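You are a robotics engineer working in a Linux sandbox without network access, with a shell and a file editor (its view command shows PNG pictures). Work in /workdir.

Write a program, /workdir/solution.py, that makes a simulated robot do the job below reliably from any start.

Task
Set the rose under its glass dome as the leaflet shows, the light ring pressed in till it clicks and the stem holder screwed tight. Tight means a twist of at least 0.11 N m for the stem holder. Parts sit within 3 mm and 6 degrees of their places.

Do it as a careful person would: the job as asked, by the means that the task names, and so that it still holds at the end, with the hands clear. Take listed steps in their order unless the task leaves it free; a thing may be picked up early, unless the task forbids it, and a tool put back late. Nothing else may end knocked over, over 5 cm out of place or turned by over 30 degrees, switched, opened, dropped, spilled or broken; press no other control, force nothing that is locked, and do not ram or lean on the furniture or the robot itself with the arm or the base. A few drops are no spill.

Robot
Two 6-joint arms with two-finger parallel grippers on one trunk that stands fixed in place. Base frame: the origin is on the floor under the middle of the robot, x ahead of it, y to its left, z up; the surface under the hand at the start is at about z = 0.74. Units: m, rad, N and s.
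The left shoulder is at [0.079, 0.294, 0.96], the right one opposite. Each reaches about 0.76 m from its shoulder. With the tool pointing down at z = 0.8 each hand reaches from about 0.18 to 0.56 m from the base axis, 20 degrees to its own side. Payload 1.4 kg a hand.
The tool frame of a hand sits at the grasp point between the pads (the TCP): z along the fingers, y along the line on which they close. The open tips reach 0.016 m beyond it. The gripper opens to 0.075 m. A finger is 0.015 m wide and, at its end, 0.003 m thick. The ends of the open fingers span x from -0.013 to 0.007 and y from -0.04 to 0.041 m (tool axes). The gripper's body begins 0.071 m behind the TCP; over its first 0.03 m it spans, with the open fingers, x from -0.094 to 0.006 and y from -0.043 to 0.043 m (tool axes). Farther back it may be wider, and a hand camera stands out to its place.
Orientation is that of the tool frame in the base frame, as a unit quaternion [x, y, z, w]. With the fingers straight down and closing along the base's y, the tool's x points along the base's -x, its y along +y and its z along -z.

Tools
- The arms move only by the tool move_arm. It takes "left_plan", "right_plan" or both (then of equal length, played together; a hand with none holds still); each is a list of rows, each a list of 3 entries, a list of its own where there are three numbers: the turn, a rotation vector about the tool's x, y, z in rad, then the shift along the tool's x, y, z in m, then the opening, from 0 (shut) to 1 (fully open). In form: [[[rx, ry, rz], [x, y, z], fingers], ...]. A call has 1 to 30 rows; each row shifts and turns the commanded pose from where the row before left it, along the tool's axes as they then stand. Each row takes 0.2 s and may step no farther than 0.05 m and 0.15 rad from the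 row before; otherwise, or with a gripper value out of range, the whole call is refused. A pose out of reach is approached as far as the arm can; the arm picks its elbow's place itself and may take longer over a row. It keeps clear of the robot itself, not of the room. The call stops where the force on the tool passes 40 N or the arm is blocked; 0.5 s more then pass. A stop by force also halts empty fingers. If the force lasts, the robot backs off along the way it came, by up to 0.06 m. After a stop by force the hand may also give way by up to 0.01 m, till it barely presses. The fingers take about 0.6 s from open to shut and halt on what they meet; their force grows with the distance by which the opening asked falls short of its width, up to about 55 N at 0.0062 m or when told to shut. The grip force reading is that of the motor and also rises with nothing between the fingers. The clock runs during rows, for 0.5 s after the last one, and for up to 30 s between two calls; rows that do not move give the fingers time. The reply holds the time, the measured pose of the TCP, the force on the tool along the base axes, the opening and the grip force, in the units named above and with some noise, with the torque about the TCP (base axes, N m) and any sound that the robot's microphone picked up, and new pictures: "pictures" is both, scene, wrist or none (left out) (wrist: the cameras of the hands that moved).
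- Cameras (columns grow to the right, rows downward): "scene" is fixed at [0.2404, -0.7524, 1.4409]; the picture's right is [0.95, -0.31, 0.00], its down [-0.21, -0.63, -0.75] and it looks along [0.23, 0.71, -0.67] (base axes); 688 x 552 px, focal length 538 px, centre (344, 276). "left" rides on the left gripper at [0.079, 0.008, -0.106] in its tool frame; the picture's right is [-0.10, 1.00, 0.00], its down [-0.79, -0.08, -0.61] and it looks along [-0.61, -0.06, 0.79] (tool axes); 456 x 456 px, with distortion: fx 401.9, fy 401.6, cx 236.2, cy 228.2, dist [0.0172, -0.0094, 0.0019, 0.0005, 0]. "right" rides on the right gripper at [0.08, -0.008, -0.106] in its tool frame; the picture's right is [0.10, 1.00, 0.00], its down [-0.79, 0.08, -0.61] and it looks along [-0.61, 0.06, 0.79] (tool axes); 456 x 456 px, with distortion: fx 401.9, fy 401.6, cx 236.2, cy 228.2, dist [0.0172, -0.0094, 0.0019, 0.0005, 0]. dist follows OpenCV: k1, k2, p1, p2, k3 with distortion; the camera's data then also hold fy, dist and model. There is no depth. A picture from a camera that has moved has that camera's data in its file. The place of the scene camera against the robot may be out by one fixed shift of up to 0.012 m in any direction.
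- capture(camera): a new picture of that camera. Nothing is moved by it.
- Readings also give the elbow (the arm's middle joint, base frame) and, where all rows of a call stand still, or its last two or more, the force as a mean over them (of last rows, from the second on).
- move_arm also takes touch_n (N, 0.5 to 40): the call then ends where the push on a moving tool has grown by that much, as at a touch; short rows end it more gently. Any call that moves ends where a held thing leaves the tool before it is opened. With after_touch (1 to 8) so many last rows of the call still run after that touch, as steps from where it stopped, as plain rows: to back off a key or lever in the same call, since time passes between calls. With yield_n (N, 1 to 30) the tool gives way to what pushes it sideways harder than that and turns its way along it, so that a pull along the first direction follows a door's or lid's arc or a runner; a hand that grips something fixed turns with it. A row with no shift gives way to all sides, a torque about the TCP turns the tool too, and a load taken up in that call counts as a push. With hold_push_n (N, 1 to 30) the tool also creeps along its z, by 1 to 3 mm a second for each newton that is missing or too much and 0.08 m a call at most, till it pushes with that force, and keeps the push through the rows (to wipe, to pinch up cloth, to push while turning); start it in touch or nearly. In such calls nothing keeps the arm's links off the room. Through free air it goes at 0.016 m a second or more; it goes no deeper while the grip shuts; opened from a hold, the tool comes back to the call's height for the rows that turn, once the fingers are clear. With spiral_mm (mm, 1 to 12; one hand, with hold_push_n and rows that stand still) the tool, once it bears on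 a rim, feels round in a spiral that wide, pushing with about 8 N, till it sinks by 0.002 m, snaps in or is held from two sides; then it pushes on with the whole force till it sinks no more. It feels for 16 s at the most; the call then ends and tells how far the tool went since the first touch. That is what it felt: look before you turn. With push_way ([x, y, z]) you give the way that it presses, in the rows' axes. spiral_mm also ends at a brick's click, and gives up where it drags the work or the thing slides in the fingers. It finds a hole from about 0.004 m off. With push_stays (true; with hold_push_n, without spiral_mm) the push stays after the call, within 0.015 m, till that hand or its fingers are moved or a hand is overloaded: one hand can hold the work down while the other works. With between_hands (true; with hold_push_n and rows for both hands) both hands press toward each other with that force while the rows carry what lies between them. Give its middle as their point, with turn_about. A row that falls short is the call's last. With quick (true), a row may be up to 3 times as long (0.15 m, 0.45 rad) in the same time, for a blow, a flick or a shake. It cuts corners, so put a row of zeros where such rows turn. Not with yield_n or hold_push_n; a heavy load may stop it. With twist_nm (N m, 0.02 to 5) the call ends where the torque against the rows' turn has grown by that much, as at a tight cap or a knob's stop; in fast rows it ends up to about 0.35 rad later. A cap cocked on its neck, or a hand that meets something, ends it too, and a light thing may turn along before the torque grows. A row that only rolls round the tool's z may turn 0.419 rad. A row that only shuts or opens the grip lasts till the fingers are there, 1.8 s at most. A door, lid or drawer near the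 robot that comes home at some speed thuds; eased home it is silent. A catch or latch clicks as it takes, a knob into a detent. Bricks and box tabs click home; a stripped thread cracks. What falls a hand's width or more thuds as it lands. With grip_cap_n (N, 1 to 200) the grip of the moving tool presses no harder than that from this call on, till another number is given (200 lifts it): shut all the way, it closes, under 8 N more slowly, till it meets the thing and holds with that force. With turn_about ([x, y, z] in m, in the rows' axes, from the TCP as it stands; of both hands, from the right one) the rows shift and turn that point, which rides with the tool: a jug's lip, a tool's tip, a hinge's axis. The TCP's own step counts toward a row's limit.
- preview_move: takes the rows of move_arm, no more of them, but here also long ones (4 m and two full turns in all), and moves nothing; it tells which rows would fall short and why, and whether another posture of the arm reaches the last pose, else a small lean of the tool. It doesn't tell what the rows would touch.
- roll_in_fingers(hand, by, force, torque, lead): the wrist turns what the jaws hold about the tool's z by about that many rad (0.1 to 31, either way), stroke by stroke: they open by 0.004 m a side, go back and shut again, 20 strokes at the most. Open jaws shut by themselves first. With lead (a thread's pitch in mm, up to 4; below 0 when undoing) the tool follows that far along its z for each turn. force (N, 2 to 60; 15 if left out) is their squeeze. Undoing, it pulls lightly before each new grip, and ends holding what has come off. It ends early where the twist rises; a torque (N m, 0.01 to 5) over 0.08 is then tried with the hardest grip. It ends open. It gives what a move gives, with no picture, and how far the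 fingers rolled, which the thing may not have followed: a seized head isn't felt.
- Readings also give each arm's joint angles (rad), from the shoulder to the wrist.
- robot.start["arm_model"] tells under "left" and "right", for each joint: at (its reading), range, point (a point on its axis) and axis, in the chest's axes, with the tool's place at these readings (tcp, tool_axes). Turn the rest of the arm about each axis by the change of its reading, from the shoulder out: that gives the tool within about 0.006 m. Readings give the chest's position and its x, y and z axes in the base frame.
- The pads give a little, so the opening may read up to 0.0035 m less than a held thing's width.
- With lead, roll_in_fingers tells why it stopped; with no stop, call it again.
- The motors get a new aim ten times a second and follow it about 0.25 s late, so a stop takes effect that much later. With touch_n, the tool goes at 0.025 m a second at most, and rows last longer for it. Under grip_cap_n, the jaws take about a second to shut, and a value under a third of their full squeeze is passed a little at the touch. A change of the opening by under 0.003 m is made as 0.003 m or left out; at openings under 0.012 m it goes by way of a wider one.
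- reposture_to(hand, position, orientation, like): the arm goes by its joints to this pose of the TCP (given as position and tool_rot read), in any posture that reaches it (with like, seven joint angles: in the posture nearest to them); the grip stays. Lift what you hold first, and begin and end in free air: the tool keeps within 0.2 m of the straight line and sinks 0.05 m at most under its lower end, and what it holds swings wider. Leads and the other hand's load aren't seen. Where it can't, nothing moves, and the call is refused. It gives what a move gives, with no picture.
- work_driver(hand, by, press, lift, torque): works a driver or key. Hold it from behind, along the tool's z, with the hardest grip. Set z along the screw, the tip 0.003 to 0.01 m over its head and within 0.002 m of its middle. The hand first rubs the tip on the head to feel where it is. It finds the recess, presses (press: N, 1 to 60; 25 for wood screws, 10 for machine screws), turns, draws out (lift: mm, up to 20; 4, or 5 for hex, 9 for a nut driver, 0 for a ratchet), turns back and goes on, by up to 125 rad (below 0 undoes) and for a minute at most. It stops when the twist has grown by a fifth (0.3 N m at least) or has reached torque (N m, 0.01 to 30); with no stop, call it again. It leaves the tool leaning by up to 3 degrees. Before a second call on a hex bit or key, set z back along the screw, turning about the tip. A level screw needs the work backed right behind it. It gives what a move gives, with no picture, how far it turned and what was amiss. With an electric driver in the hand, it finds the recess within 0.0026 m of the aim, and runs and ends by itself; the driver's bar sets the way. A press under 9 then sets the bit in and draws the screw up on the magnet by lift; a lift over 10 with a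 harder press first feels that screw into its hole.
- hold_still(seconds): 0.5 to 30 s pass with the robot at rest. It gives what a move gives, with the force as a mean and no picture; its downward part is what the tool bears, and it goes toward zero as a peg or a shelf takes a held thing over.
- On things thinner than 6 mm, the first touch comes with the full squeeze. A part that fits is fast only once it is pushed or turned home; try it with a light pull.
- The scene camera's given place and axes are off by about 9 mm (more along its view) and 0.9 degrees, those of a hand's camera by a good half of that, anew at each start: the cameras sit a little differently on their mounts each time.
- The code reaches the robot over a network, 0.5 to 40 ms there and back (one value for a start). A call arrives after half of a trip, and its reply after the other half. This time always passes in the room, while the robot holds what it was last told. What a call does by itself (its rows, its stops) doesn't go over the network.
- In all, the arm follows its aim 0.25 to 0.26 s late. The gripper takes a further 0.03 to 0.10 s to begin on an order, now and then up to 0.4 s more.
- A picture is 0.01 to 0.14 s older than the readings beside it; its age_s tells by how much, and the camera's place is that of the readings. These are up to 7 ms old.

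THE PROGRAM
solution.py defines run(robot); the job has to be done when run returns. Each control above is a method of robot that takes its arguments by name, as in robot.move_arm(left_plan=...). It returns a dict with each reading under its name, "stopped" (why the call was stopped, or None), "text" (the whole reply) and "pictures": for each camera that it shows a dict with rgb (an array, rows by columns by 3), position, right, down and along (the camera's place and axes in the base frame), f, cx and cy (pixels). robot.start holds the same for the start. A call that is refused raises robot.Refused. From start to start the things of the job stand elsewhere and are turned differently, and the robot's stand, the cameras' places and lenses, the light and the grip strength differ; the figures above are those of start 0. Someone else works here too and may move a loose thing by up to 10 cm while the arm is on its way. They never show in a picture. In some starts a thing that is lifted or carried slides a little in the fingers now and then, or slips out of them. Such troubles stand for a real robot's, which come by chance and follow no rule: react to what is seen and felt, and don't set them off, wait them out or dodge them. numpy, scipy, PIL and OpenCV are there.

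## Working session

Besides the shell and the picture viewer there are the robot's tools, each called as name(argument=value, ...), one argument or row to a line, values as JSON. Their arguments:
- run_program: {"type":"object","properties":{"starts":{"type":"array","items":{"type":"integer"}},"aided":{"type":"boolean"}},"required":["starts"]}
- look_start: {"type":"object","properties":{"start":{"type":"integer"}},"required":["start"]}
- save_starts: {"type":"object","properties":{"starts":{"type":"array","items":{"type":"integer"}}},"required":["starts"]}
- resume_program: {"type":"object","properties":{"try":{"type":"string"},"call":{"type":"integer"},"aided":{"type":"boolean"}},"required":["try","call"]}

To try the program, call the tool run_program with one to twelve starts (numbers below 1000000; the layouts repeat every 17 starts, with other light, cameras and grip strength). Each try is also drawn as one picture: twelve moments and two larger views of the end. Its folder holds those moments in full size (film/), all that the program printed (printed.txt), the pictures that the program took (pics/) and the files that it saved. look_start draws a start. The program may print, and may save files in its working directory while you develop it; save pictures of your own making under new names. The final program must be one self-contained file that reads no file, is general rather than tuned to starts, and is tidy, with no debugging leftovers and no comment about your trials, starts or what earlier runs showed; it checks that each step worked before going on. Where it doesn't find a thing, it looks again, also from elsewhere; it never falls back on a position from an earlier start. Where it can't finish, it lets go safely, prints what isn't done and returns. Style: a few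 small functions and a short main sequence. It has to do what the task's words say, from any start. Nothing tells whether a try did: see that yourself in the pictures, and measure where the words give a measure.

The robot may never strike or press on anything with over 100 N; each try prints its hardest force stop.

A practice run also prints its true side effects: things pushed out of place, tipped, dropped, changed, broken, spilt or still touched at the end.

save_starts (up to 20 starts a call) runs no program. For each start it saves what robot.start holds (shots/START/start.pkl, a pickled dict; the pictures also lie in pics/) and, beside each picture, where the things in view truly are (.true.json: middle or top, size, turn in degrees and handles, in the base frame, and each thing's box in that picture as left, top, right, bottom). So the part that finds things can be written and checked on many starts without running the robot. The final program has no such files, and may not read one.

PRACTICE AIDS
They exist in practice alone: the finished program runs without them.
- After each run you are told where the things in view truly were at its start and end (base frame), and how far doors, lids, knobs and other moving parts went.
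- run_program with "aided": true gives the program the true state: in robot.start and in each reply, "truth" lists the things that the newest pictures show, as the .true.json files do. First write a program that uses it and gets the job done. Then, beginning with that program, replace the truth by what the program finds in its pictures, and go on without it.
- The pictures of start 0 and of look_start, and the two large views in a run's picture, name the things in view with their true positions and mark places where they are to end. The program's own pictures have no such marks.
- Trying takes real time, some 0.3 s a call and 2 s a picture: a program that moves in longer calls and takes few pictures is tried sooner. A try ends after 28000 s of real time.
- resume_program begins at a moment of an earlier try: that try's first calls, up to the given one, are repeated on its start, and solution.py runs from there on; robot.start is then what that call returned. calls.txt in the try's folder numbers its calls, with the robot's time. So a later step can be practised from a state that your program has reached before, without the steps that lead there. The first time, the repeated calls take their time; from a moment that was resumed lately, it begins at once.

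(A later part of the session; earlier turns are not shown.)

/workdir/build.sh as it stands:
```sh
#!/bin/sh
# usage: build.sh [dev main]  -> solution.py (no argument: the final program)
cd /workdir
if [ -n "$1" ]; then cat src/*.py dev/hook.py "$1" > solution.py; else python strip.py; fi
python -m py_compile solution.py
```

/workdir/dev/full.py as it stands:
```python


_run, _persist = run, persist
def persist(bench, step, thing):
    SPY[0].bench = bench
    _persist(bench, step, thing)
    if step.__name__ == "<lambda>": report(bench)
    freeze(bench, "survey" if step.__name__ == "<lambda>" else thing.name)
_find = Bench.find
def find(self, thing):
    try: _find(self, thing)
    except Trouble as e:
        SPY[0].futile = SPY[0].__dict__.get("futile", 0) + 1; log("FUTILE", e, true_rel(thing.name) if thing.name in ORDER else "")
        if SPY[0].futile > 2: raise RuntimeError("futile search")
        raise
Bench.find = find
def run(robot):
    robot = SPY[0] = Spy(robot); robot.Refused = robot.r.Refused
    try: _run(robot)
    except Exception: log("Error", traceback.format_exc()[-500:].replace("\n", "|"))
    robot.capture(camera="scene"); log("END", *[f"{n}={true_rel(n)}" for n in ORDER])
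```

```bash
cd /workdir && cat src/i_work.py src/k_main.py; cat dev/hook.py
```

```text
# ---------------------------------------------------------------- handling the parts

def measure(views, thing, guess, spread, extra=(), behind=(), reaches=(14, 10, 6, 4, 3, 3)):
    """Fit a thing near a guess; the spread is along and about the base's axes. Soft things give in a grip."""
    frame, shaped, give = at(*apply(guess, thing.corners.mean(0))), guess, 0
    if thing.name in SOFT and isinstance(thing.carrier, Hand):
        squeeze = thing.grip.pose @ np.diag([0, 1, 0, 0]) @ inv(thing.grip.pose)
        shaped = guess @ (np.eye(4) + min(thing.carrier.width / thing.grip.width - 1, 0) * squeeze)
        give = 0.05 * inv(frame) @ guess @ squeeze @ inv(guess) @ frame
    shape = [(material, apply(inv(frame) @ shaped, corners)) for material, corners in thing.in_sight(thing.seated) + list(extra)]
    fit = Fit(views, shape, frame, spread, reaches, behind, give)
    fit.pose, fit.drawn = fit.pose @ inv(frame) @ guess, fit.drawn @ inv(frame) @ shaped
    return fit


def check_hold(hand, seen=True):
    """Make sure that the fingers are as far apart as what they hold is wide."""
    thing = hand.load
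    narrowest = 0.68 * thing.grip.width if thing.name in SOFT else max(thing.grip.width - 0.003, 0.001)
    if not (seen and narrowest < hand.width < thing.grip.width + 0.003):
        thing.forget()
        hand.load = None
        raise Trouble(f"the {thing.name} is not in the fingers")


def review_hold(hand):
    """See how a thing lies in the fingers now."""
    check_hold(hand)
    thing, view = hand.load, hand.look()
    fit = measure([view], thing, thing.pose, (2, 2, 2, 2, 2, 8 if thing.name in SOFT else 1.5), reaches=(30, 20, 14, 10, 6, 4, 3, 3))
    note(thing.name + " in hand", view, fit, thing.pose)
    if fit.count > 25 and fit.share > 0.4:
        thing.offset = inv(hand.pose) @ fit.pose
    check_hold(hand, fit.count > 15 or not HANDLING[thing.name].gap)


def locate(bench, hand, thing, guess):
    """Make sure of where a thing lies, with the camera of the hand that is over it."""
    if thing.carrier:
        turned = inv(thing.pose) @ guess
        sight_part(bench, thing, hand)
        return thing.pose @ turned
    view = hand.look()
    stand = [(material, apply(inv(guess) @ thing.place.spot, corners)) for material, corners in thing.place.rest.stand]
    fit = measure([view], thing, guess, (5, 5, 2, 0.3, 0.3, 5), stand)
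    note(thing.name, view, fit, guess)
    if fit.share < 0.5 or fit.count < 25 or norm((fit.pose - guess) @ np.r_[thing.corners.mean(0), 1]) > 0.012:
        thing.forget()
        bench.study(view)
        raise Trouble(f"the {thing.name} is not where it was seen")
    return fit.pose


def pick(bench, thing, hand, grip, source):
    """Come over a thing, make sure of where it is, and lift it."""
    handling = HANDLING[thing.name]
    rise = handling.lift if thing.carrier else 0.03
    sunk = handling.entry + 0.003 if thing.seated else 0
    thing.tries[hand, grip] += 1
    bench.park(hand.other)
    hand.open(grip.opening)
    hover = at(z=0.035) @ source @ grip.pose
    bench.travel(hand, hand.solve(hover)[0])
    hand.settle(hover, 0.002)
    source = locate(bench, hand, thing, source)
    hand.slide(at(z=0.02) @ source @ grip.pose)
    if hand.lower(source @ grip.pose) > 0.009:
        raise Trouble(f"the fingers do not get down to the {thing.name}")
    if handling.gap and not thing.carrier:
        hand.pinch(handling.gap)
    else:
        hand.shut(handling.force)
    offset = inv(hand.pose) @ source
    thing.offset = at(y=-(offset @ grip.pose)[1, 3]) @ offset
    thing.carrier, thing.grip, thing.places, thing.lost, hand.load = hand, grip, [], False, thing
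    note_grip(hand)
    check_hold(hand)
    hand.draw_out(sunk)
    hand.rise(rise - sunk)
    (review_hold if handling.gap else check_hold)(hand)


def set_down(bench, thing, landing):
    """Put what a hand holds on the table."""
    hand = thing.carrier
    bench.park(hand.other)
    bench.travel(hand, hand.solve(at(z=0.025) @ landing @ inv(thing.offset))[0])
    review_hold(hand)
    hand.slide(at(z=0.012) @ landing @ inv(thing.offset))
    hand.lower(at(z=-0.001) @ landing @ inv(thing.offset), 12 if thing.name in HEAVY else 5)
    rest = min((rest for rest in thing.rests if not rest.stand), key=lambda rest: abs(lean(rest.pose) - lean(landing)))
    facing = heading(thing.pose[:3, 2] if lean(rest.pose) > 1 else thing.pose[:3, 0])
    spot = at(*apply(thing.pose, inv(rest.pose)[:3, 3])[:2], TABLE) @ rz(facing)
    hand.open(thing.grip.opening)
    thing.last_seen, thing.carrier, hand.load = thing.pose, None, None
    hand.rise(0.035)
    thing.places = [Place(spot, rest, SURE + 5)]
    bench.study(hand.look())


def put_aside(bench, thing):
    """Put what a hand holds down wherever that is easy."""
    spots, _, merit = stopovers(bench, thing)
    marks = ease(thing.carrier, thing, spots, thing.grip, bench.obstacles(thing)) * merit[:, None]
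    if not marks.any():
        raise Trouble(f"no room to put down the {thing.name}")
    k, turned = np.unravel_index(marks.argmax(), marks.shape)
    set_down(bench, thing, spots[k] @ HANDLING[thing.name].turns[turned])


def draw_nearer(bench, thing):
    """Set the shut fingertips, held flat, on a thing that no grip reaches, and slide it towards the arm."""
    hand = min(bench.hands, key=lambda hand: norm(shoulder(hand.side) - thing.pose[:3, 3]))
    body, obstacles = thing.solids()[0], bench.obstacles(thing)
    inward = heading(shoulder(hand.side) - body.mean(0))
    tools = at(*body[:, :2].mean(0), body[:, 2].max()) @ pointing(inward + np.pi, 1.06) @ rz([-1.5, 1.5]) @ at(-0.002, 0, -0.013)
    q, room = hand.solve(tools)
    ease_of_reach = np.minimum(room, 10 * gaps(hand, q, 0, obstacles)[1])
    if ease_of_reach.max() < 0.02:
        raise Trouble(f"the {thing.name} is out of reach")
    ways = np.array([(np.cos(a), np.sin(a), 0) for a in inward + radians([0, -15, 15, -30, 30, -45, 45])])
    swept = thing.corners[::5] @ thing.pose[:3, :3].T + thing.pose[:3, 3] + ways[:, None, None] * [[[0.025]], [[0.05]], [[0.075]]]
    way = ways[np.minimum(obstacles.distance(swept).min((1, 2)), 0.012).argmax()]
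    touch = tools[ease_of_reach.argmax()]
    bench.park(hand.other)
    hand.open(0)
    bench.travel(hand, hand.solve(at(z=0.03) @ touch)[0])
    hand.settle(at(z=0.03) @ touch, 0.002)
    touch = at(*(locate(bench, hand, thing, thing.pose) - thing.pose)[:3, 3]) @ touch
    hand.lower(at(z=-0.008) @ touch, 2.5)
    start = hand.pose
    for k in range(15):
        hand.advance(at(*0.005 * k * way) @ start, at(*0.005 * (k + 1) * way) @ start)
    hand.rise(0.035)
    thing.forget()
    thing.last_seen = at(*0.07 * way) @ thing.pose


def make_reachable(bench, thing):
    """Move the part that keeps the hands from a thing, or else the thing itself."""
    loose = [other for other in bench.known(thing) if other.name in ORDER[:-1] and not other.carrier and access(bench, other) > 0.02]
    blocker = max(loose, key=lambda other: access(bench, thing, other), default=None)
    if not blocker or access(bench, thing, blocker) < 0.03:
        return draw_nearer(bench, thing)
    spots, merit = free_spots(bench, blocker, 5)
    for other, distance in ((thing, 0.25), (bench.plinth, 0.22)):
        merit *= np.minimum(norm(spots[:, :3, 3] - other.pose[:3, 3], axis=1) / distance, 1) ** 3
    best = np.argsort(norm(spots[:, :3, 3] - blocker.pose[:3, 3], axis=1) - merit)[:15]
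    set_down(bench, blocker, bring(bench, blocker, spots[best] @ pose(blocker.place.spot[:3, :3], (0, 0, 0)) @ blocker.place.rest.pose))


def bring(bench, thing, goals):
    """Get a thing into a hand that can take it to one of some poses; gives that pose."""
    for _ in range(10):
        bench.find(thing)
        if thing.carrier not in bench.hands and access(bench, thing) < 0.02:
            log("unreachable", thing.name)
            make_reachable(bench, thing)
            continue
        hand, grip, source, landing, final = plan(bench, thing, goals)
        log("plan", thing.name, hand.name, HANDLING[thing.name].grips.index(grip), np.degrees(np.pi - lean(grip.pose)).round(), landing[:2, 3], final)
        if not hand.load:
            pick(bench, thing, hand, grip, source)
        elif final:
            return landing
        else:
            set_down(bench, thing, landing)
    raise Trouble(f"the {thing.name} could not be brought near")

def run(robot):
    bench = Bench(robot)
    parts = [bench.things[name] for name in ORDER]
    try:
        persist(bench, lambda bench, plinth: bench.survey(), bench.plinth)
        persist(bench, move_plinth, bench.plinth)
        for _ in range(2 * len(parts)):
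            if not all(part.done for part in parts):
                persist(bench, install, next(part for part in parts if not part.done))
    except (Trouble, robot.Refused) as trouble:
        print(f"Giving up: {trouble}")
    finally:
        clear_away(bench)
    undone = [part.name for part in parts if not part.done]
    print("Not done: " + ", ".join(undone) if undone else "The rose stands under its dome.")


# ================================================================ DEV ONLY
import pickle, time, os, sys, traceback
np.set_printoptions(precision=2, suppress=True, linewidth=200)
_log = open("log.txt", "a")
_print = print
def print(*a, **k):
    if "file" in k: _print(*a, **k)
    elif not str(a[0]).startswith("Trying"): log("TROUBLE" if "rose stands" not in a[0] else "DONE", *a)
TRUE = dict(plinth='marble plinth', dome='glass dome', ring='light ring', moss='moss cushion', sprig='leaf sprig', rose='rose head', holder='stem holder', plate='name plate')
class Spy:
    """Counts calls, remembers truth."""
    def __init__(s, robot, n=0):
        s.r, s.n, s.start, s.truth = robot, n, robot.start, {}
        s.take(robot.start)
    def take(s, o):
        for t in o.get("truth") or []: s.truth[t["name"]] = t
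        s.clock = o.get("clock", getattr(s, "clock", 0))
    def __getattr__(s, k):
        f = getattr(s.r, k)
        def g(**a):
            s.n += 1
            o = f(**a); s.take(o); s.last = o
            if k != "capture":
                extra = {x: o[x] for x in o if "sound" in x or "heard" in x}
                if o.get("stopped") or extra or "short" in o["text"]: log("!!", k, o.get("stopped"), extra, [l[:160] for l in o["text"].split("\n") if "short" in l])
            return o
        return g
SPY = [None]
def log(*a):
    print(f"[{SPY[0].n} {SPY[0].clock:.0f}s]", *a, file=_log, flush=True)
def mm(T):
    v = step_of(T); return np.r_[v[:3] * 1e3, np.degrees(v[3:])].round(1)
def keep(view, tag, **more):
    o = view.hand.other
    pickle.dump(dict(name=view.hand.name, q=view.q, width=view.width, trim=view.hand.trim.copy(), pose=view.pose, other=(o.q, o.width), other_trim=o.trim.copy(),
                     picture=SPY[0].last["pictures"][view.hand.name], truth=dict(SPY[0].truth), **more), open(f"{tag}.pkl", "wb"))
_look = Hand.look
def look(self):
    v = _look(self); v.n = SPY[0].n; keep(v, f"v{v.n:04d}"); return v
Hand.look = look
def freeze(bench, tag):
    """Pickle the bench as plain state (classes by name)."""
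    class P(pickle.Pickler):
        def persistent_id(s, o):
            if isinstance(o, Spy): return "robot"
            if isinstance(o, type) and globals().get(o.__name__) is o: return o.__name__
    with open(f"{tag}.bench", "wb") as f: P(f).dump((bench, SPY[0].n, SPY[0].truth))
    log("frozen", tag)
def thaw(path, robot):
    class U(pickle.Unpickler):
        def persistent_load(s, k): return robot if k == "robot" else globals()[k]
    with open(path, "rb") as f: bench, n, truth = U(f).load()
    if robot is not None: robot.n, robot.truth = n, truth
    for name, new in make_things().items():
        old = bench.things[name]
        for p in old.places + [old.__dict__.get("home")]:
            if p and not any(p.rest is r for r in new.rests): p.rest = new.rests[[r is p.rest for r in old.rests].index(True)]
        if name == "plate" and old.places and not old.__dict__.get("home") and old.places[0].rest.stand: old.home = old.places[0]
        old.__dict__.update({k: v for k, v in new.__dict__.items() if k not in old.__dict__ or k in ("mark", "shape", "rests", "corners", "radius", "height")})
    for h in bench.hands: h.__dict__.setdefault('heard', [])
    return bench
def report(bench):
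    T = SPY[0].truth; line = ""
    for n, th in bench.things.items():
        if not th.known: line += f" {n}:NONE"; continue
        t = T.get(TRUE.get(n, n)); c = apply(th.pose, (0, 0, {"rose": .0425, "holder": .017}.get(n, 0)))
        line += f" {n[:6]}:" + ("%d,%d" % tuple(((c[:2] - t["centre"][:2]) * 1e3).round()) if t else "?")
        if th.places: line += "(%d/%d)" % (th.place.belief, sorted([0] + [p.belief for p in th.places])[-2])
    log(line)
def note(what, view, fit, guess):
    d = np.r_[(fit.pose[:3, 3] - guess[:3, 3]) * 1e3, mm(fit.pose @ inv(guess))[3:]].round(1)
    log(f"  v{view.n} {view.hand.name[0]} {what}: {d} n={fit.count} s={fit.share:.2f} w={fit.whole:.2f}")
    pickle.dump((fit.drawn, view.pose), open(f"f{view.n:04d}_{what.split()[0]}.pkl", "wb"))
def note_grip(hand):
    log("  grip", hand.load.name, "w %.1f" % (hand.width * 1e3), "F", hand.reply[hand.name + "_gripper_force"], "off", mm(hand.load.offset @ hand.load.grip.pose))
_trace = open("trace.txt", "a")
def trace(hand, T, step):
    print(SPY[0].n, "%.1f" % (step * 1e3), ((hand.pose[:3, 3] - T[:3, 3]) * 1e3).round(1), mm(hand.pose @ inv(T))[3:], np.array(hand.reply.get(hand.name + "_mean force", hand.force)).round(1), file=_trace, flush=True)
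def true_rel(name):
    """Truth of a part in the plinth's frame."""
    T = SPY[0].truth
    if TRUE[name] not in T: return None
    p, t = T["marble plinth"], T[TRUE[name]]
    c = apply(inv(at(*p["centre"][:2], TABLE) @ rz(radians(p["yaw"]))), np.array(t["centre"])) * 1e3
    return "T:%.0f,%.0f y%d t%s z%d-%d" % (c[0], c[1], (t["yaw"] - p["yaw"]) % 360, t.get("tilt"), *np.round((np.array(t.get("foot_top_z", [0, 0])) - TABLE) * 1e3))
def begin(robot, runs, tag):
    """The frozen bench that belongs to the moment at which a try was resumed."""
    robot = SPY[0] = Spy(robot); s = os.getcwd().split("start")[-1]
    bench = thaw(f"/workdir/runs/{runs}_start{s}/{tag}.bench", robot)
    for p in bench.things["plate"].places:
        if p.spot[:2, 1] @ backwards(bench.top) < 0: p.spot = p.spot @ rz(np.pi)
    return bench

def steps(bench, names):
    try:
        for name in names:
            persist(bench, move_plinth if name == "plinth" else install, bench.things[name]); freeze(bench, name)
    except Trouble as e: log("TROUBLE", e)
    except Exception: log(traceback.format_exc())
```

```bash
cd /workdir && cat src/j_build.py; cat s r; cat strip.py
```

```text
# ---------------------------------------------------------------- building on the plinth

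def sight_plinth(bench, view):
    """Fit the plinth in a view, with the ring and the holder once they are in and as long as they are plain to see."""
    plinth, things = bench.plinth, bench.things
    marks = [things[name] for name in ("ring", "holder") if sits(bench, things[name])][:1 if things["sprig"].carrier is plinth else 2]
    built = [(material, apply(mark.offset, corners)) for mark in marks for material, corners in mark.shape]
    hiding = [solid for thing in bench.known(*marks, things["dome"]) if thing.carrier for solid in thing.solids()
              if thing.name != "moss" or len(marks) < 2]
    fit = measure([view], plinth, plinth.pose, (4, 4, 2, 0.3, 0.3, 3), built, hiding)
    note("plinth", view, fit, plinth.pose)
    return fit.pose if fit.count * fit.share > 22 else None


def sight_round(bench, part, hand, wanted):
    """So many views of a part on or over the plinth, each set right by the plinth that it shows.

    The first is the hand's own; the other hand's camera looks from where it is, then goes round for more.
    """
    plinth, views, eyes = bench.plinth, [], []
    for k, looker in enumerate([hand] + [hand.other] * 4):
        if k > 1 or k == 1 and is_parked(looker):
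            target = (apply(part.pose, (0, 0, 0.01)) + apply(plinth.pose, (0, 0, 0.03))) / 2
            with suppress(Trouble):
                bench.travel(looker, bench.viewpoint(looker, target, 0.27 if part.name == "dome" else 0.22, eyes, 0.55))
        view = looker.look()
        seen = sight_plinth(bench, view)
        if seen is not None and looker is hand:
            plinth.place.spot = seen
        if seen is not None and (looker is not hand or part.name != "rose"):  # its own camera can't see the stem
            view.pose = plinth.pose @ inv(seen) @ view.pose
            views.append(view)
        if looker is not hand or views:
            eyes.append(view.pose[:3, 3])
        if len(views) == wanted:
            return views
    plinth.forget()
    bench.study(view)
    raise Trouble("the plinth is not where it was seen")


def strays(part, views):
    """Poses to which a part may have gone: swung in the fingers, or anyhow on the plinth where its colours are."""
    if isinstance(part.carrier, Hand):
        return part.carrier.pose @ ry(radians([-30, -20, -10, 10, 20, 30])) @ part.offset
    steps = RANDOM.normal(size=(6000, 6)) * RANDOM.uniform(0.1, 1, (6000, 1)) * (0.03, 0.03, 0.015, 0.6, 0.6, 1)
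    poses = part.pose @ [nudge(step) for step in steps]
    colour = sum(coloured(view, poses, *piece) for view in views for piece in part.shape if piece[0] != "glass")
    return poses[np.argsort(-colour)[:40]]


def refit(part, views, share=0.0):
    """Measure how a part lies in the fingers or on the plinth; tells whether the views show it, and that share of it."""
    def best(guesses, spread):
        return max((measure(views, part, guess, spread) for guess in guesses), key=lambda fit: fit.count * fit.share)

    tilt = 2 if isinstance(part.carrier, Hand) or part.name == "rose" else 0.05
    fit = best([at(*depth * views[0].pose[:3, 2]) @ part.pose for depth in (0, -0.005, 0.005)],
               (3, 3, 3, tilt, tilt, 8 if part.name in SOFT else 0.4))
    if fit.share < max(share, 0.45):
        astray = best(strays(part, views), (6, 6, 6, 10, 10, 15))
        fit = astray if astray.count * astray.share > (1 if share else 2) * fit.count * fit.share else fit
    for view in views: note(part.name + " part", view, fit, part.pose)
    shown = fit.count >= 25 and fit.count * fit.share >= 12 and fit.share > share
    if shown:
        part.offset = inv(part.carrier.pose) @ fit.pose
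    return shown


def sight_part(bench, part, hand, wanted=2):
    """Measure a part against the plinth; gives the views."""
    views = sight_round(bench, part, hand, wanted)
    if not refit(part, views):
        if part.carrier is bench.plinth:
            part.forget()
        raise Trouble(f"the {part.name} is not where it should be")
    return views


def seek(bench, part):
    """Find a part on the table or, if it is not there, on the plinth."""
    try:
        bench.find(part)
    except Trouble:
        hand, seat = bench.hands[int(bench.plinth.pose[1, 3] > 0)], HANDLING[part.name].seat
        part.places, part.last_seen, part.fitter = [], bench.plinth.pose @ seat, None
        bench.park(hand)
        views = sight_round(bench, part, hand, 3)
        part.carrier, part.offset = bench.plinth, seat
        if not refit(part, views, 0.5):
            part.forget()
            raise


def tool_over(bench, part, goal, height):
    """The tool's pose at which the part that it holds is so high over a goal on the plinth."""
    return at(z=height) @ bench.plinth.pose @ goal @ inv(part.offset)


def line_up(bench, part, goal, height):
    """Work off the arm's sideways play, which the readings miss, if the hand's camera sees the plinth."""
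    hand, gain, miss = part.carrier, 0.7, np.zeros(3)
    hand.lower(tool_over(bench, part, goal, height))
    for _ in range(8):
        view = hand.look()
        seen, across = sight_plinth(bench, view), view.pose[:3, 0] * (1, 1, 0)
        if seen is None:
            return
        shift = across * (across @ apply(seen - bench.plinth.pose, (0, 0, 0.05)))
        bench.plinth.place.spot = at(*shift) @ bench.plinth.place.spot
        last, miss = miss, hand.miss(tool_over(bench, part, goal, height))
        log("line", miss * 1e3)
        if norm(miss[:2]) < 0.0007:
            return
        gain *= 0.6 if last @ miss < 0 else 1
        hand.shift(gain * miss)


def start_by_sight(bench, part, goal):
    """Start a part into its seat whose light grip gives no feel; tells whether it is seen to be in."""
    hand, handling = part.carrier, HANDLING[part.name]
    hand.lower(tool_over(bench, part, goal, handling.entry - 0.002), handling.push, 0.002)
    for side in (1, 1, -1, -1, -1, -1, 1, 1) if handling.gap else ():
        hand.shift(0.0015 * side * hand.pose[:3, 1] - (0, 0, 0.0004))
    hand.lower(tool_over(bench, part, goal, handling.entry - 0.008), handling.push, 1)
    review_hold(hand)
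    sight_part(bench, part, hand)
    miss = (part.pose - bench.plinth.pose @ goal)[:3, 3]
    log("started", mm(inv(bench.plinth.pose @ goal) @ part.pose), true_rel(part.name))
    started = miss[2] < handling.entry - 0.0035 and norm(miss[:2]) < 0.0045
    if started:
        hand.slide(at(*miss) @ tool_over(bench, part, goal, 0), within=0.002)
    return started


def push_home(bench, part, goal):
    """Lower a part into its seat; tells whether it got there."""
    hand, handling = part.carrier, HANDLING[part.name]
    left = hand.lower(tool_over(bench, part, goal, 0), handling.push, handling.entry)
    if 0.003 < left < handling.entry - 0.005:
        left = hand.lower(tool_over(bench, part, goal, 0), handling.push, 1)
    log("down", mm(inv(bench.plinth.pose @ goal) @ part.pose), hand.force, true_rel(part.name))
    return left < max(handling.proud + 0.0035, handling.entry / 3)


PROBES = np.array([(0, 0), (1.5, 0), (-0.8, 1.3), (-0.8, -1.3), (0.9, 1.6), (-1.8, 0), (0.9, -1.6)]) / 1000


def hover(bench, part, goal, height):
    """Bring a held part to a height straight over its goal, measure it there and set it right."""
    hand = part.carrier
    if hand.miss(tool_over(bench, part, goal, height))[2] > 0.003:
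        hand.rise(hand.miss(tool_over(bench, part, goal, height))[2])
    else:
        hand.lower(tool_over(bench, part, goal, height))
    hand.play([])
    sight_part(bench, part, hand)
    log("miss", mm(inv(bench.plinth.pose @ goal) @ part.pose), true_rel(part.name))
    hand.settle(tool_over(bench, part, goal, height), 0.002)


def seat(bench, part, goal):
    """Line up what a hand holds and lower it to a pose on the plinth; where it catches, try a little aside."""
    hand, handling, light = part.carrier, HANDLING[part.name], part.name in ("sprig", "rose")
    bench.park(hand.other)
    bench.travel(hand, hand.solve(tool_over(bench, part, goal, handling.lift))[0])
    review_hold(hand)
    hand.slide(tool_over(bench, part, goal, handling.lift), within=0.002)
    for height in handling.stages:
        hover(bench, part, goal, height)
    for x, y in PROBES * (0.4 if light else 1):
        aside = at(x, y) @ goal
        line_up(bench, part, aside, handling.entry + 0.004)
        if (not light or start_by_sight(bench, part, aside)) and push_home(bench, part, aside):
            return
        check_hold(hand)
        hover(bench, part, goal, handling.stages[-1])
    raise Trouble(f"the {part.name} did not go in")


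def leave(bench, part, offset):
    """Count what a hand holds as part of the plinth."""
    part.carrier.load = None
    part.carrier, part.offset = bench.plinth, offset


def sits(bench, part, proud=0.0, askew=4):
    """Whether a part is in its seat, or at most so far above it."""
    if part.carrier is not bench.plinth:
        return False
    miss = min(inv(HANDLING[part.name].seat @ HANDLING[part.name].turns) @ part.offset, key=lambda T: -T[0, 0])
    return (norm(miss[:2, 3]) < 0.0045 and miss[2, 3] < proud + 0.002 and lean(miss) < radians(6)
            and abs(heading(miss[:3, 0])) < radians(askew if len(HANDLING[part.name].turns) < 3 else 8))


def clicked(hand):
    return any(word in str(hand.heard) for word in ("snap", "click"))


def press_ring(bench, ring):
    """Push the ring home with the two fingertips; if it does not click, take it out again."""
    hand = ring.fitter
    tool = pose(hand.pose[:3, :3], (0, 0, 0))
    tips = apply(tool, FINGERTIP)
    weights = np.exp(-(tips[:, 2] - tips[:, 2].min()) / 0.001)
    touch = at(*apply(bench.plinth.pose, (0, 0, 0.038)) - (*weights @ tips[:, :2] / weights.sum(), tips[:, 2].min())) @ tool
    hand.open(0.046)
    hand.settle(at(z=0.02) @ touch, 0.002)
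    hand.lower(at(z=0.003) @ touch)
    while not clicked(hand) and hand.force[2] < 34 and hand.pose[2, 3] > touch[2, 3] - 0.012:
        hand.shift(np.r_[0.2 * (touch - hand.pose)[:2, 3], -0.001])
        trace(hand, touch, 0.001)
    log("press", hand.heard, hand.force, (hand.pose - touch)[:3, 3] * 1e3)
    hand.slide(at(z=0.03) @ touch, within=0.004)
    if not clicked(hand):
        sight_part(bench, ring, hand)
        bring(bench, ring, ring.pose[None])
        raise Trouble("the ring did not click")
    ring.offset = HANDLING["ring"].seat


def stroke(bench, hand):
    """The longest clockwise run of turns through which a hand can take the holder on its stud."""
    holder, handling = bench.things["holder"], HANDLING["holder"]
    axis = at(*(bench.plinth.pose @ handling.seat)[:3, 3])
    free = np.tile(ease(hand, holder, axis, FLANGE_GRIP, bench.obstacles(holder)) > 0.1, 2)
    run = max(np.split(np.arange(len(free)), np.flatnonzero(np.diff(free)) + 1), key=lambda run: free[run].sum())
    if free[run].sum() < 5:
        raise Trouble("no room to turn the holder")
    return radians(15 * run[::-1])


def twist(hand, centre, angles, idle):
    """Turn what the fingers hold clockwise about an upright axis; tells whether it has come tight.

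    `idle` gathers the torques that are read while it runs freely.
    """
    def step(angle):
        nonlocal tool
        last, tool = tool, at(*centre) @ rz(angle) @ at(*-centre) @ tool
        hand.advance(last, at(*0.5 * (last - hand.pose)[:2, 3]) @ tool)
        return hand.reply[hand.name + "_wrist_torque"][2]

    tool = hand.pose
    for angle in np.diff(angles):
        idle.append(step(angle))
        if idle[-1] > np.median(idle) + 0.13:
            more = [step(-0.04) for _ in range(3)]
            log("rise", idle[-1], more, np.median(idle))
            if np.mean(more) > np.median(idle) + 0.16:
                return True
    return False


def screw_holder(bench, holder):
    """Screw the holder down by its flange, stroke by stroke, until the twist rises."""
    hand, angles, idle = holder.fitter, stroke(bench, holder.fitter), [0.03] * 5
    for _ in range(int(40 / np.ptp(angles)) + 2):
        now = heading((hand.pose @ inv(FLANGE_GRIP.pose))[:3, 0])
        now = np.clip(now + 2 * np.pi * np.round((angles.mean() - now) / (2 * np.pi)), angles[-1], angles[0])
        hand.open(FLANGE_GRIP.opening)
        hand.follow(hand.solve(at(*holder.pose[:3, 3] + (0, 0, 0.012)) @ rz(np.linspace(now, angles[0], 10)) @ FLANGE_GRIP.pose)[0])
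        sight_part(bench, holder, hand, 1)
        hand.lower(at(*holder.pose[:3, 3]) @ rz(angles[0]) @ FLANGE_GRIP.pose)
        hand.shut(40)
        if not sits(bench, holder, 0.001):
            hand.lower(at(z=-0.006) @ hand.pose, 3, 1)
        tight = twist(hand, holder.pose[:3, 3], angles, idle)
        log("stroke", np.round(np.array(idle[-len(angles) + 1:]) * 100).astype(int), mm(holder.offset)[:3], true_rel("holder"))
        if tight:
            hand.open(FLANGE_GRIP.opening)
            hand.rise(0.035)
            bench.study(hand.look())
            sight_part(bench, holder, hand, 1)
            return
    raise Trouble("the holder does not come tight")


def place(bench, part):
    """Fetch a part and put it into its seat; the holder is given its first turns."""
    site = level(bench.plinth.pose, bench.plinth.pose[2, 3])
    goal = inv(site) @ bring(bench, part, site[None] @ HANDLING[part.name].seat)
    hand = part.fitter = part.carrier
    hand.heard.clear()
    if part.name == "holder":
        angles = stroke(bench, hand)
        seat(bench, part, inv(bench.plinth.pose) @ at(*(bench.plinth.pose @ goal)[:3, 3]) @ rz(angles[0]))
        leave(bench, part, at(*apply(inv(bench.plinth.pose), part.pose[:3, 3])))
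        bench.park(hand.other)
        twist(hand, part.pose[:3, 3], angles, [0.03] * 5)
    else:
        seat(bench, part, goal)
        leave(bench, part, goal)
        hand.open(part.grip.opening)
        hand.rise(0.03)


def inspect(bench, part):
    """Measure a part that was put in, and the light ones that it may have shifted; in doubt, from the other side too."""
    earlier = [bench.things[name] for name in {"rose": ["sprig"], "dome": ["sprig", "rose"]}.get(part.name, [])]
    for hand in (part.fitter, part.fitter.other):
        views = sight_part(bench, part, hand)
        for other in earlier:
            other.done = not refit(other, views) or sits(bench, other, askew=6)
            log(other.name, "again", mm(other.offset), other.done, true_rel(other.name))
        if sits(bench, part) and all(other.done for other in earlier):
            return
        log("DOUBT", part.name, mm(inv(HANDLING[part.name].seat) @ part.offset), true_rel(part.name))
        bench.park(hand)


def install(bench, part):
    """Put a part in its seat, make it fast and check it; what covers the seat is taken off first."""
    bench.find(bench.plinth)
    if not part.carrier:
        bench.confirm(bench.things["dome"])  # the one thing that is tall enough to be in the arms' way
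    for later in (bench.things[name] for name in ORDER[:ORDER.index(part.name):-1]):
        if later.carrier is bench.plinth:
            later.done = False
            bring(bench, later, later.pose[None])
            put_aside(bench, later)
    seek(bench, part)
    if not (part.fitter and sits(bench, part, HANDLING[part.name].proud)):
        place(bench, part)
    {"ring": press_ring, "holder": screw_holder}.get(part.name, inspect)(bench, part)
    part.done = sits(bench, part)
    log("SAT", part.name, mm(inv(HANDLING[part.name].seat) @ part.offset), part.done, true_rel(part.name))
    if not part.done:
        raise Trouble(f"the {part.name} does not sit right")


def move_plinth(bench, plinth):
    """Stand the plinth where the hands can reach all its seats."""
    for name in ["plinth"] + ORDER:
        bench.find(bench.things[name])
    if not plinth.carrier:
        bench.confirm(bench.things["dome"])
    sites = choose_site(bench)
    if np.abs(inv(plinth.pose) @ sites - np.eye(4)).max((1, 2)).min() > 0.01 or plinth.carrier:
        site = bring(bench, plinth, sites)
        set_down(bench, plinth, site)
        bench.confirm(plinth)
        if not alike(plinth.place, site, 0):
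            raise Trouble("the plinth does not stand as planned")


def back_off(bench):
    """After a step that went wrong: see what the hands still hold, and lift them straight up and clear."""
    for hand in bench.hands:
        with suppress(Trouble):
            if hand.load:
                check_hold(hand)
        with suppress(Trouble):
            if hand.load:
                body = np.vstack(hand.load.solids())
                hand.rise(max(read(bench.obstacles().layers[0], body).max() - body[:, 2].min(), 0.015) + 0.015)
            else:
                hand.open(max(hand.width + 0.012, 0.04))
                if least_gap(hand, hand.q, bench.obstacles()) < 0.02:
                    hand.rise(0.03)


def persist(bench, step, thing):
    """Try a step until it has worked; if it keeps failing, with a fresh grip."""
    for attempt in range(12):
        try:
            for hand in bench.hands:
                if hand.load and (hand.load is not thing or attempt % 3 == 2):
                    put_aside(bench, hand.load)
            return step(bench, thing)
        except Trouble as trouble:
            print(f"Trying again: {trouble}")
            log("AGAIN", trouble)
            back_off(bench)
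    raise Trouble(f"the {thing.name} could not be put in its place")


def clear_away(bench):
    """End with empty hands, clear of the work."""
    for hand in bench.hands:
        with suppress(Trouble):
            if hand.load:
                put_aside(bench, hand.load)
        with suppress(Trouble):
            bench.park(hand)


#!/bin/sh
# usage: ./s run  -> overview of all starts
for d in /workdir/runs/$1*; do echo "== $(basename $d)"; grep -a "AGAIN\|FORCED\|FUTILE\|TROUBLE\|END\|Error\|!!\|File " $d/log.txt | grep -av "'snap'\|!! move_arm stopped" | sed 's/array//g; s/np.float64//g; s/[][(),'"'"']//g; s/T://g; s/; the commanded.*//; s/stopped in row [0-9]* //' | tr -s ' ' | cut -c1-${2:-210} | awk '{k=$0; sub(/^[0-9]+ [0-9]+s /,"",k); if(k!=p)print; p=k}'; done
#!/bin/sh
# usage: ./r RUN_startS from to [width] -> compact log lines between two call numbers
sed 's/array//g; s/np.float64//g; s/[][(),'"'"']//g; s/\. / /g; s/; the commanded.*//' /workdir/runs/$1/log.txt | tr -s ' ' | awk -v a=$2 -v b=$3 '$1>=a && $1<=b && !/^[0-9]+ [0-9]+s !! move_arm stopped/ {$2=""; print}' | cut -c1-${4:-130}
"""Build the final program: the sources without the logging lines."""
import glob, re
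s = "".join(open(f).read() for f in sorted(glob.glob("/workdir/src/*.py")))
s = re.sub(r"^ *(for view in views: )?(log|note|note_grip|trace)\(.*\n", "", s, flags=re.M)
s = s.replace("        self.drawn = strained(x)\n", "")
s = s.replace("fit.pose, fit.drawn = fit.pose @ inv(frame) @ guess, fit.drawn @ inv(frame) @ shaped", "fit.pose = fit.pose @ inv(frame) @ guess")
s = re.sub(r"\n+(# -{20,}|def |class )", r"\n\n\n\1", s)
assert not re.search(r"\b(drawn|true_rel|SPY)\b", s)
open("/workdir/solution.py", "w").write(s)
```

```bash
cd /workdir && ./build.sh dev/full.py && mkdir -p tmp/src_052 && cp src/*.py tmp/src_052/
```

```text
(no output)
```

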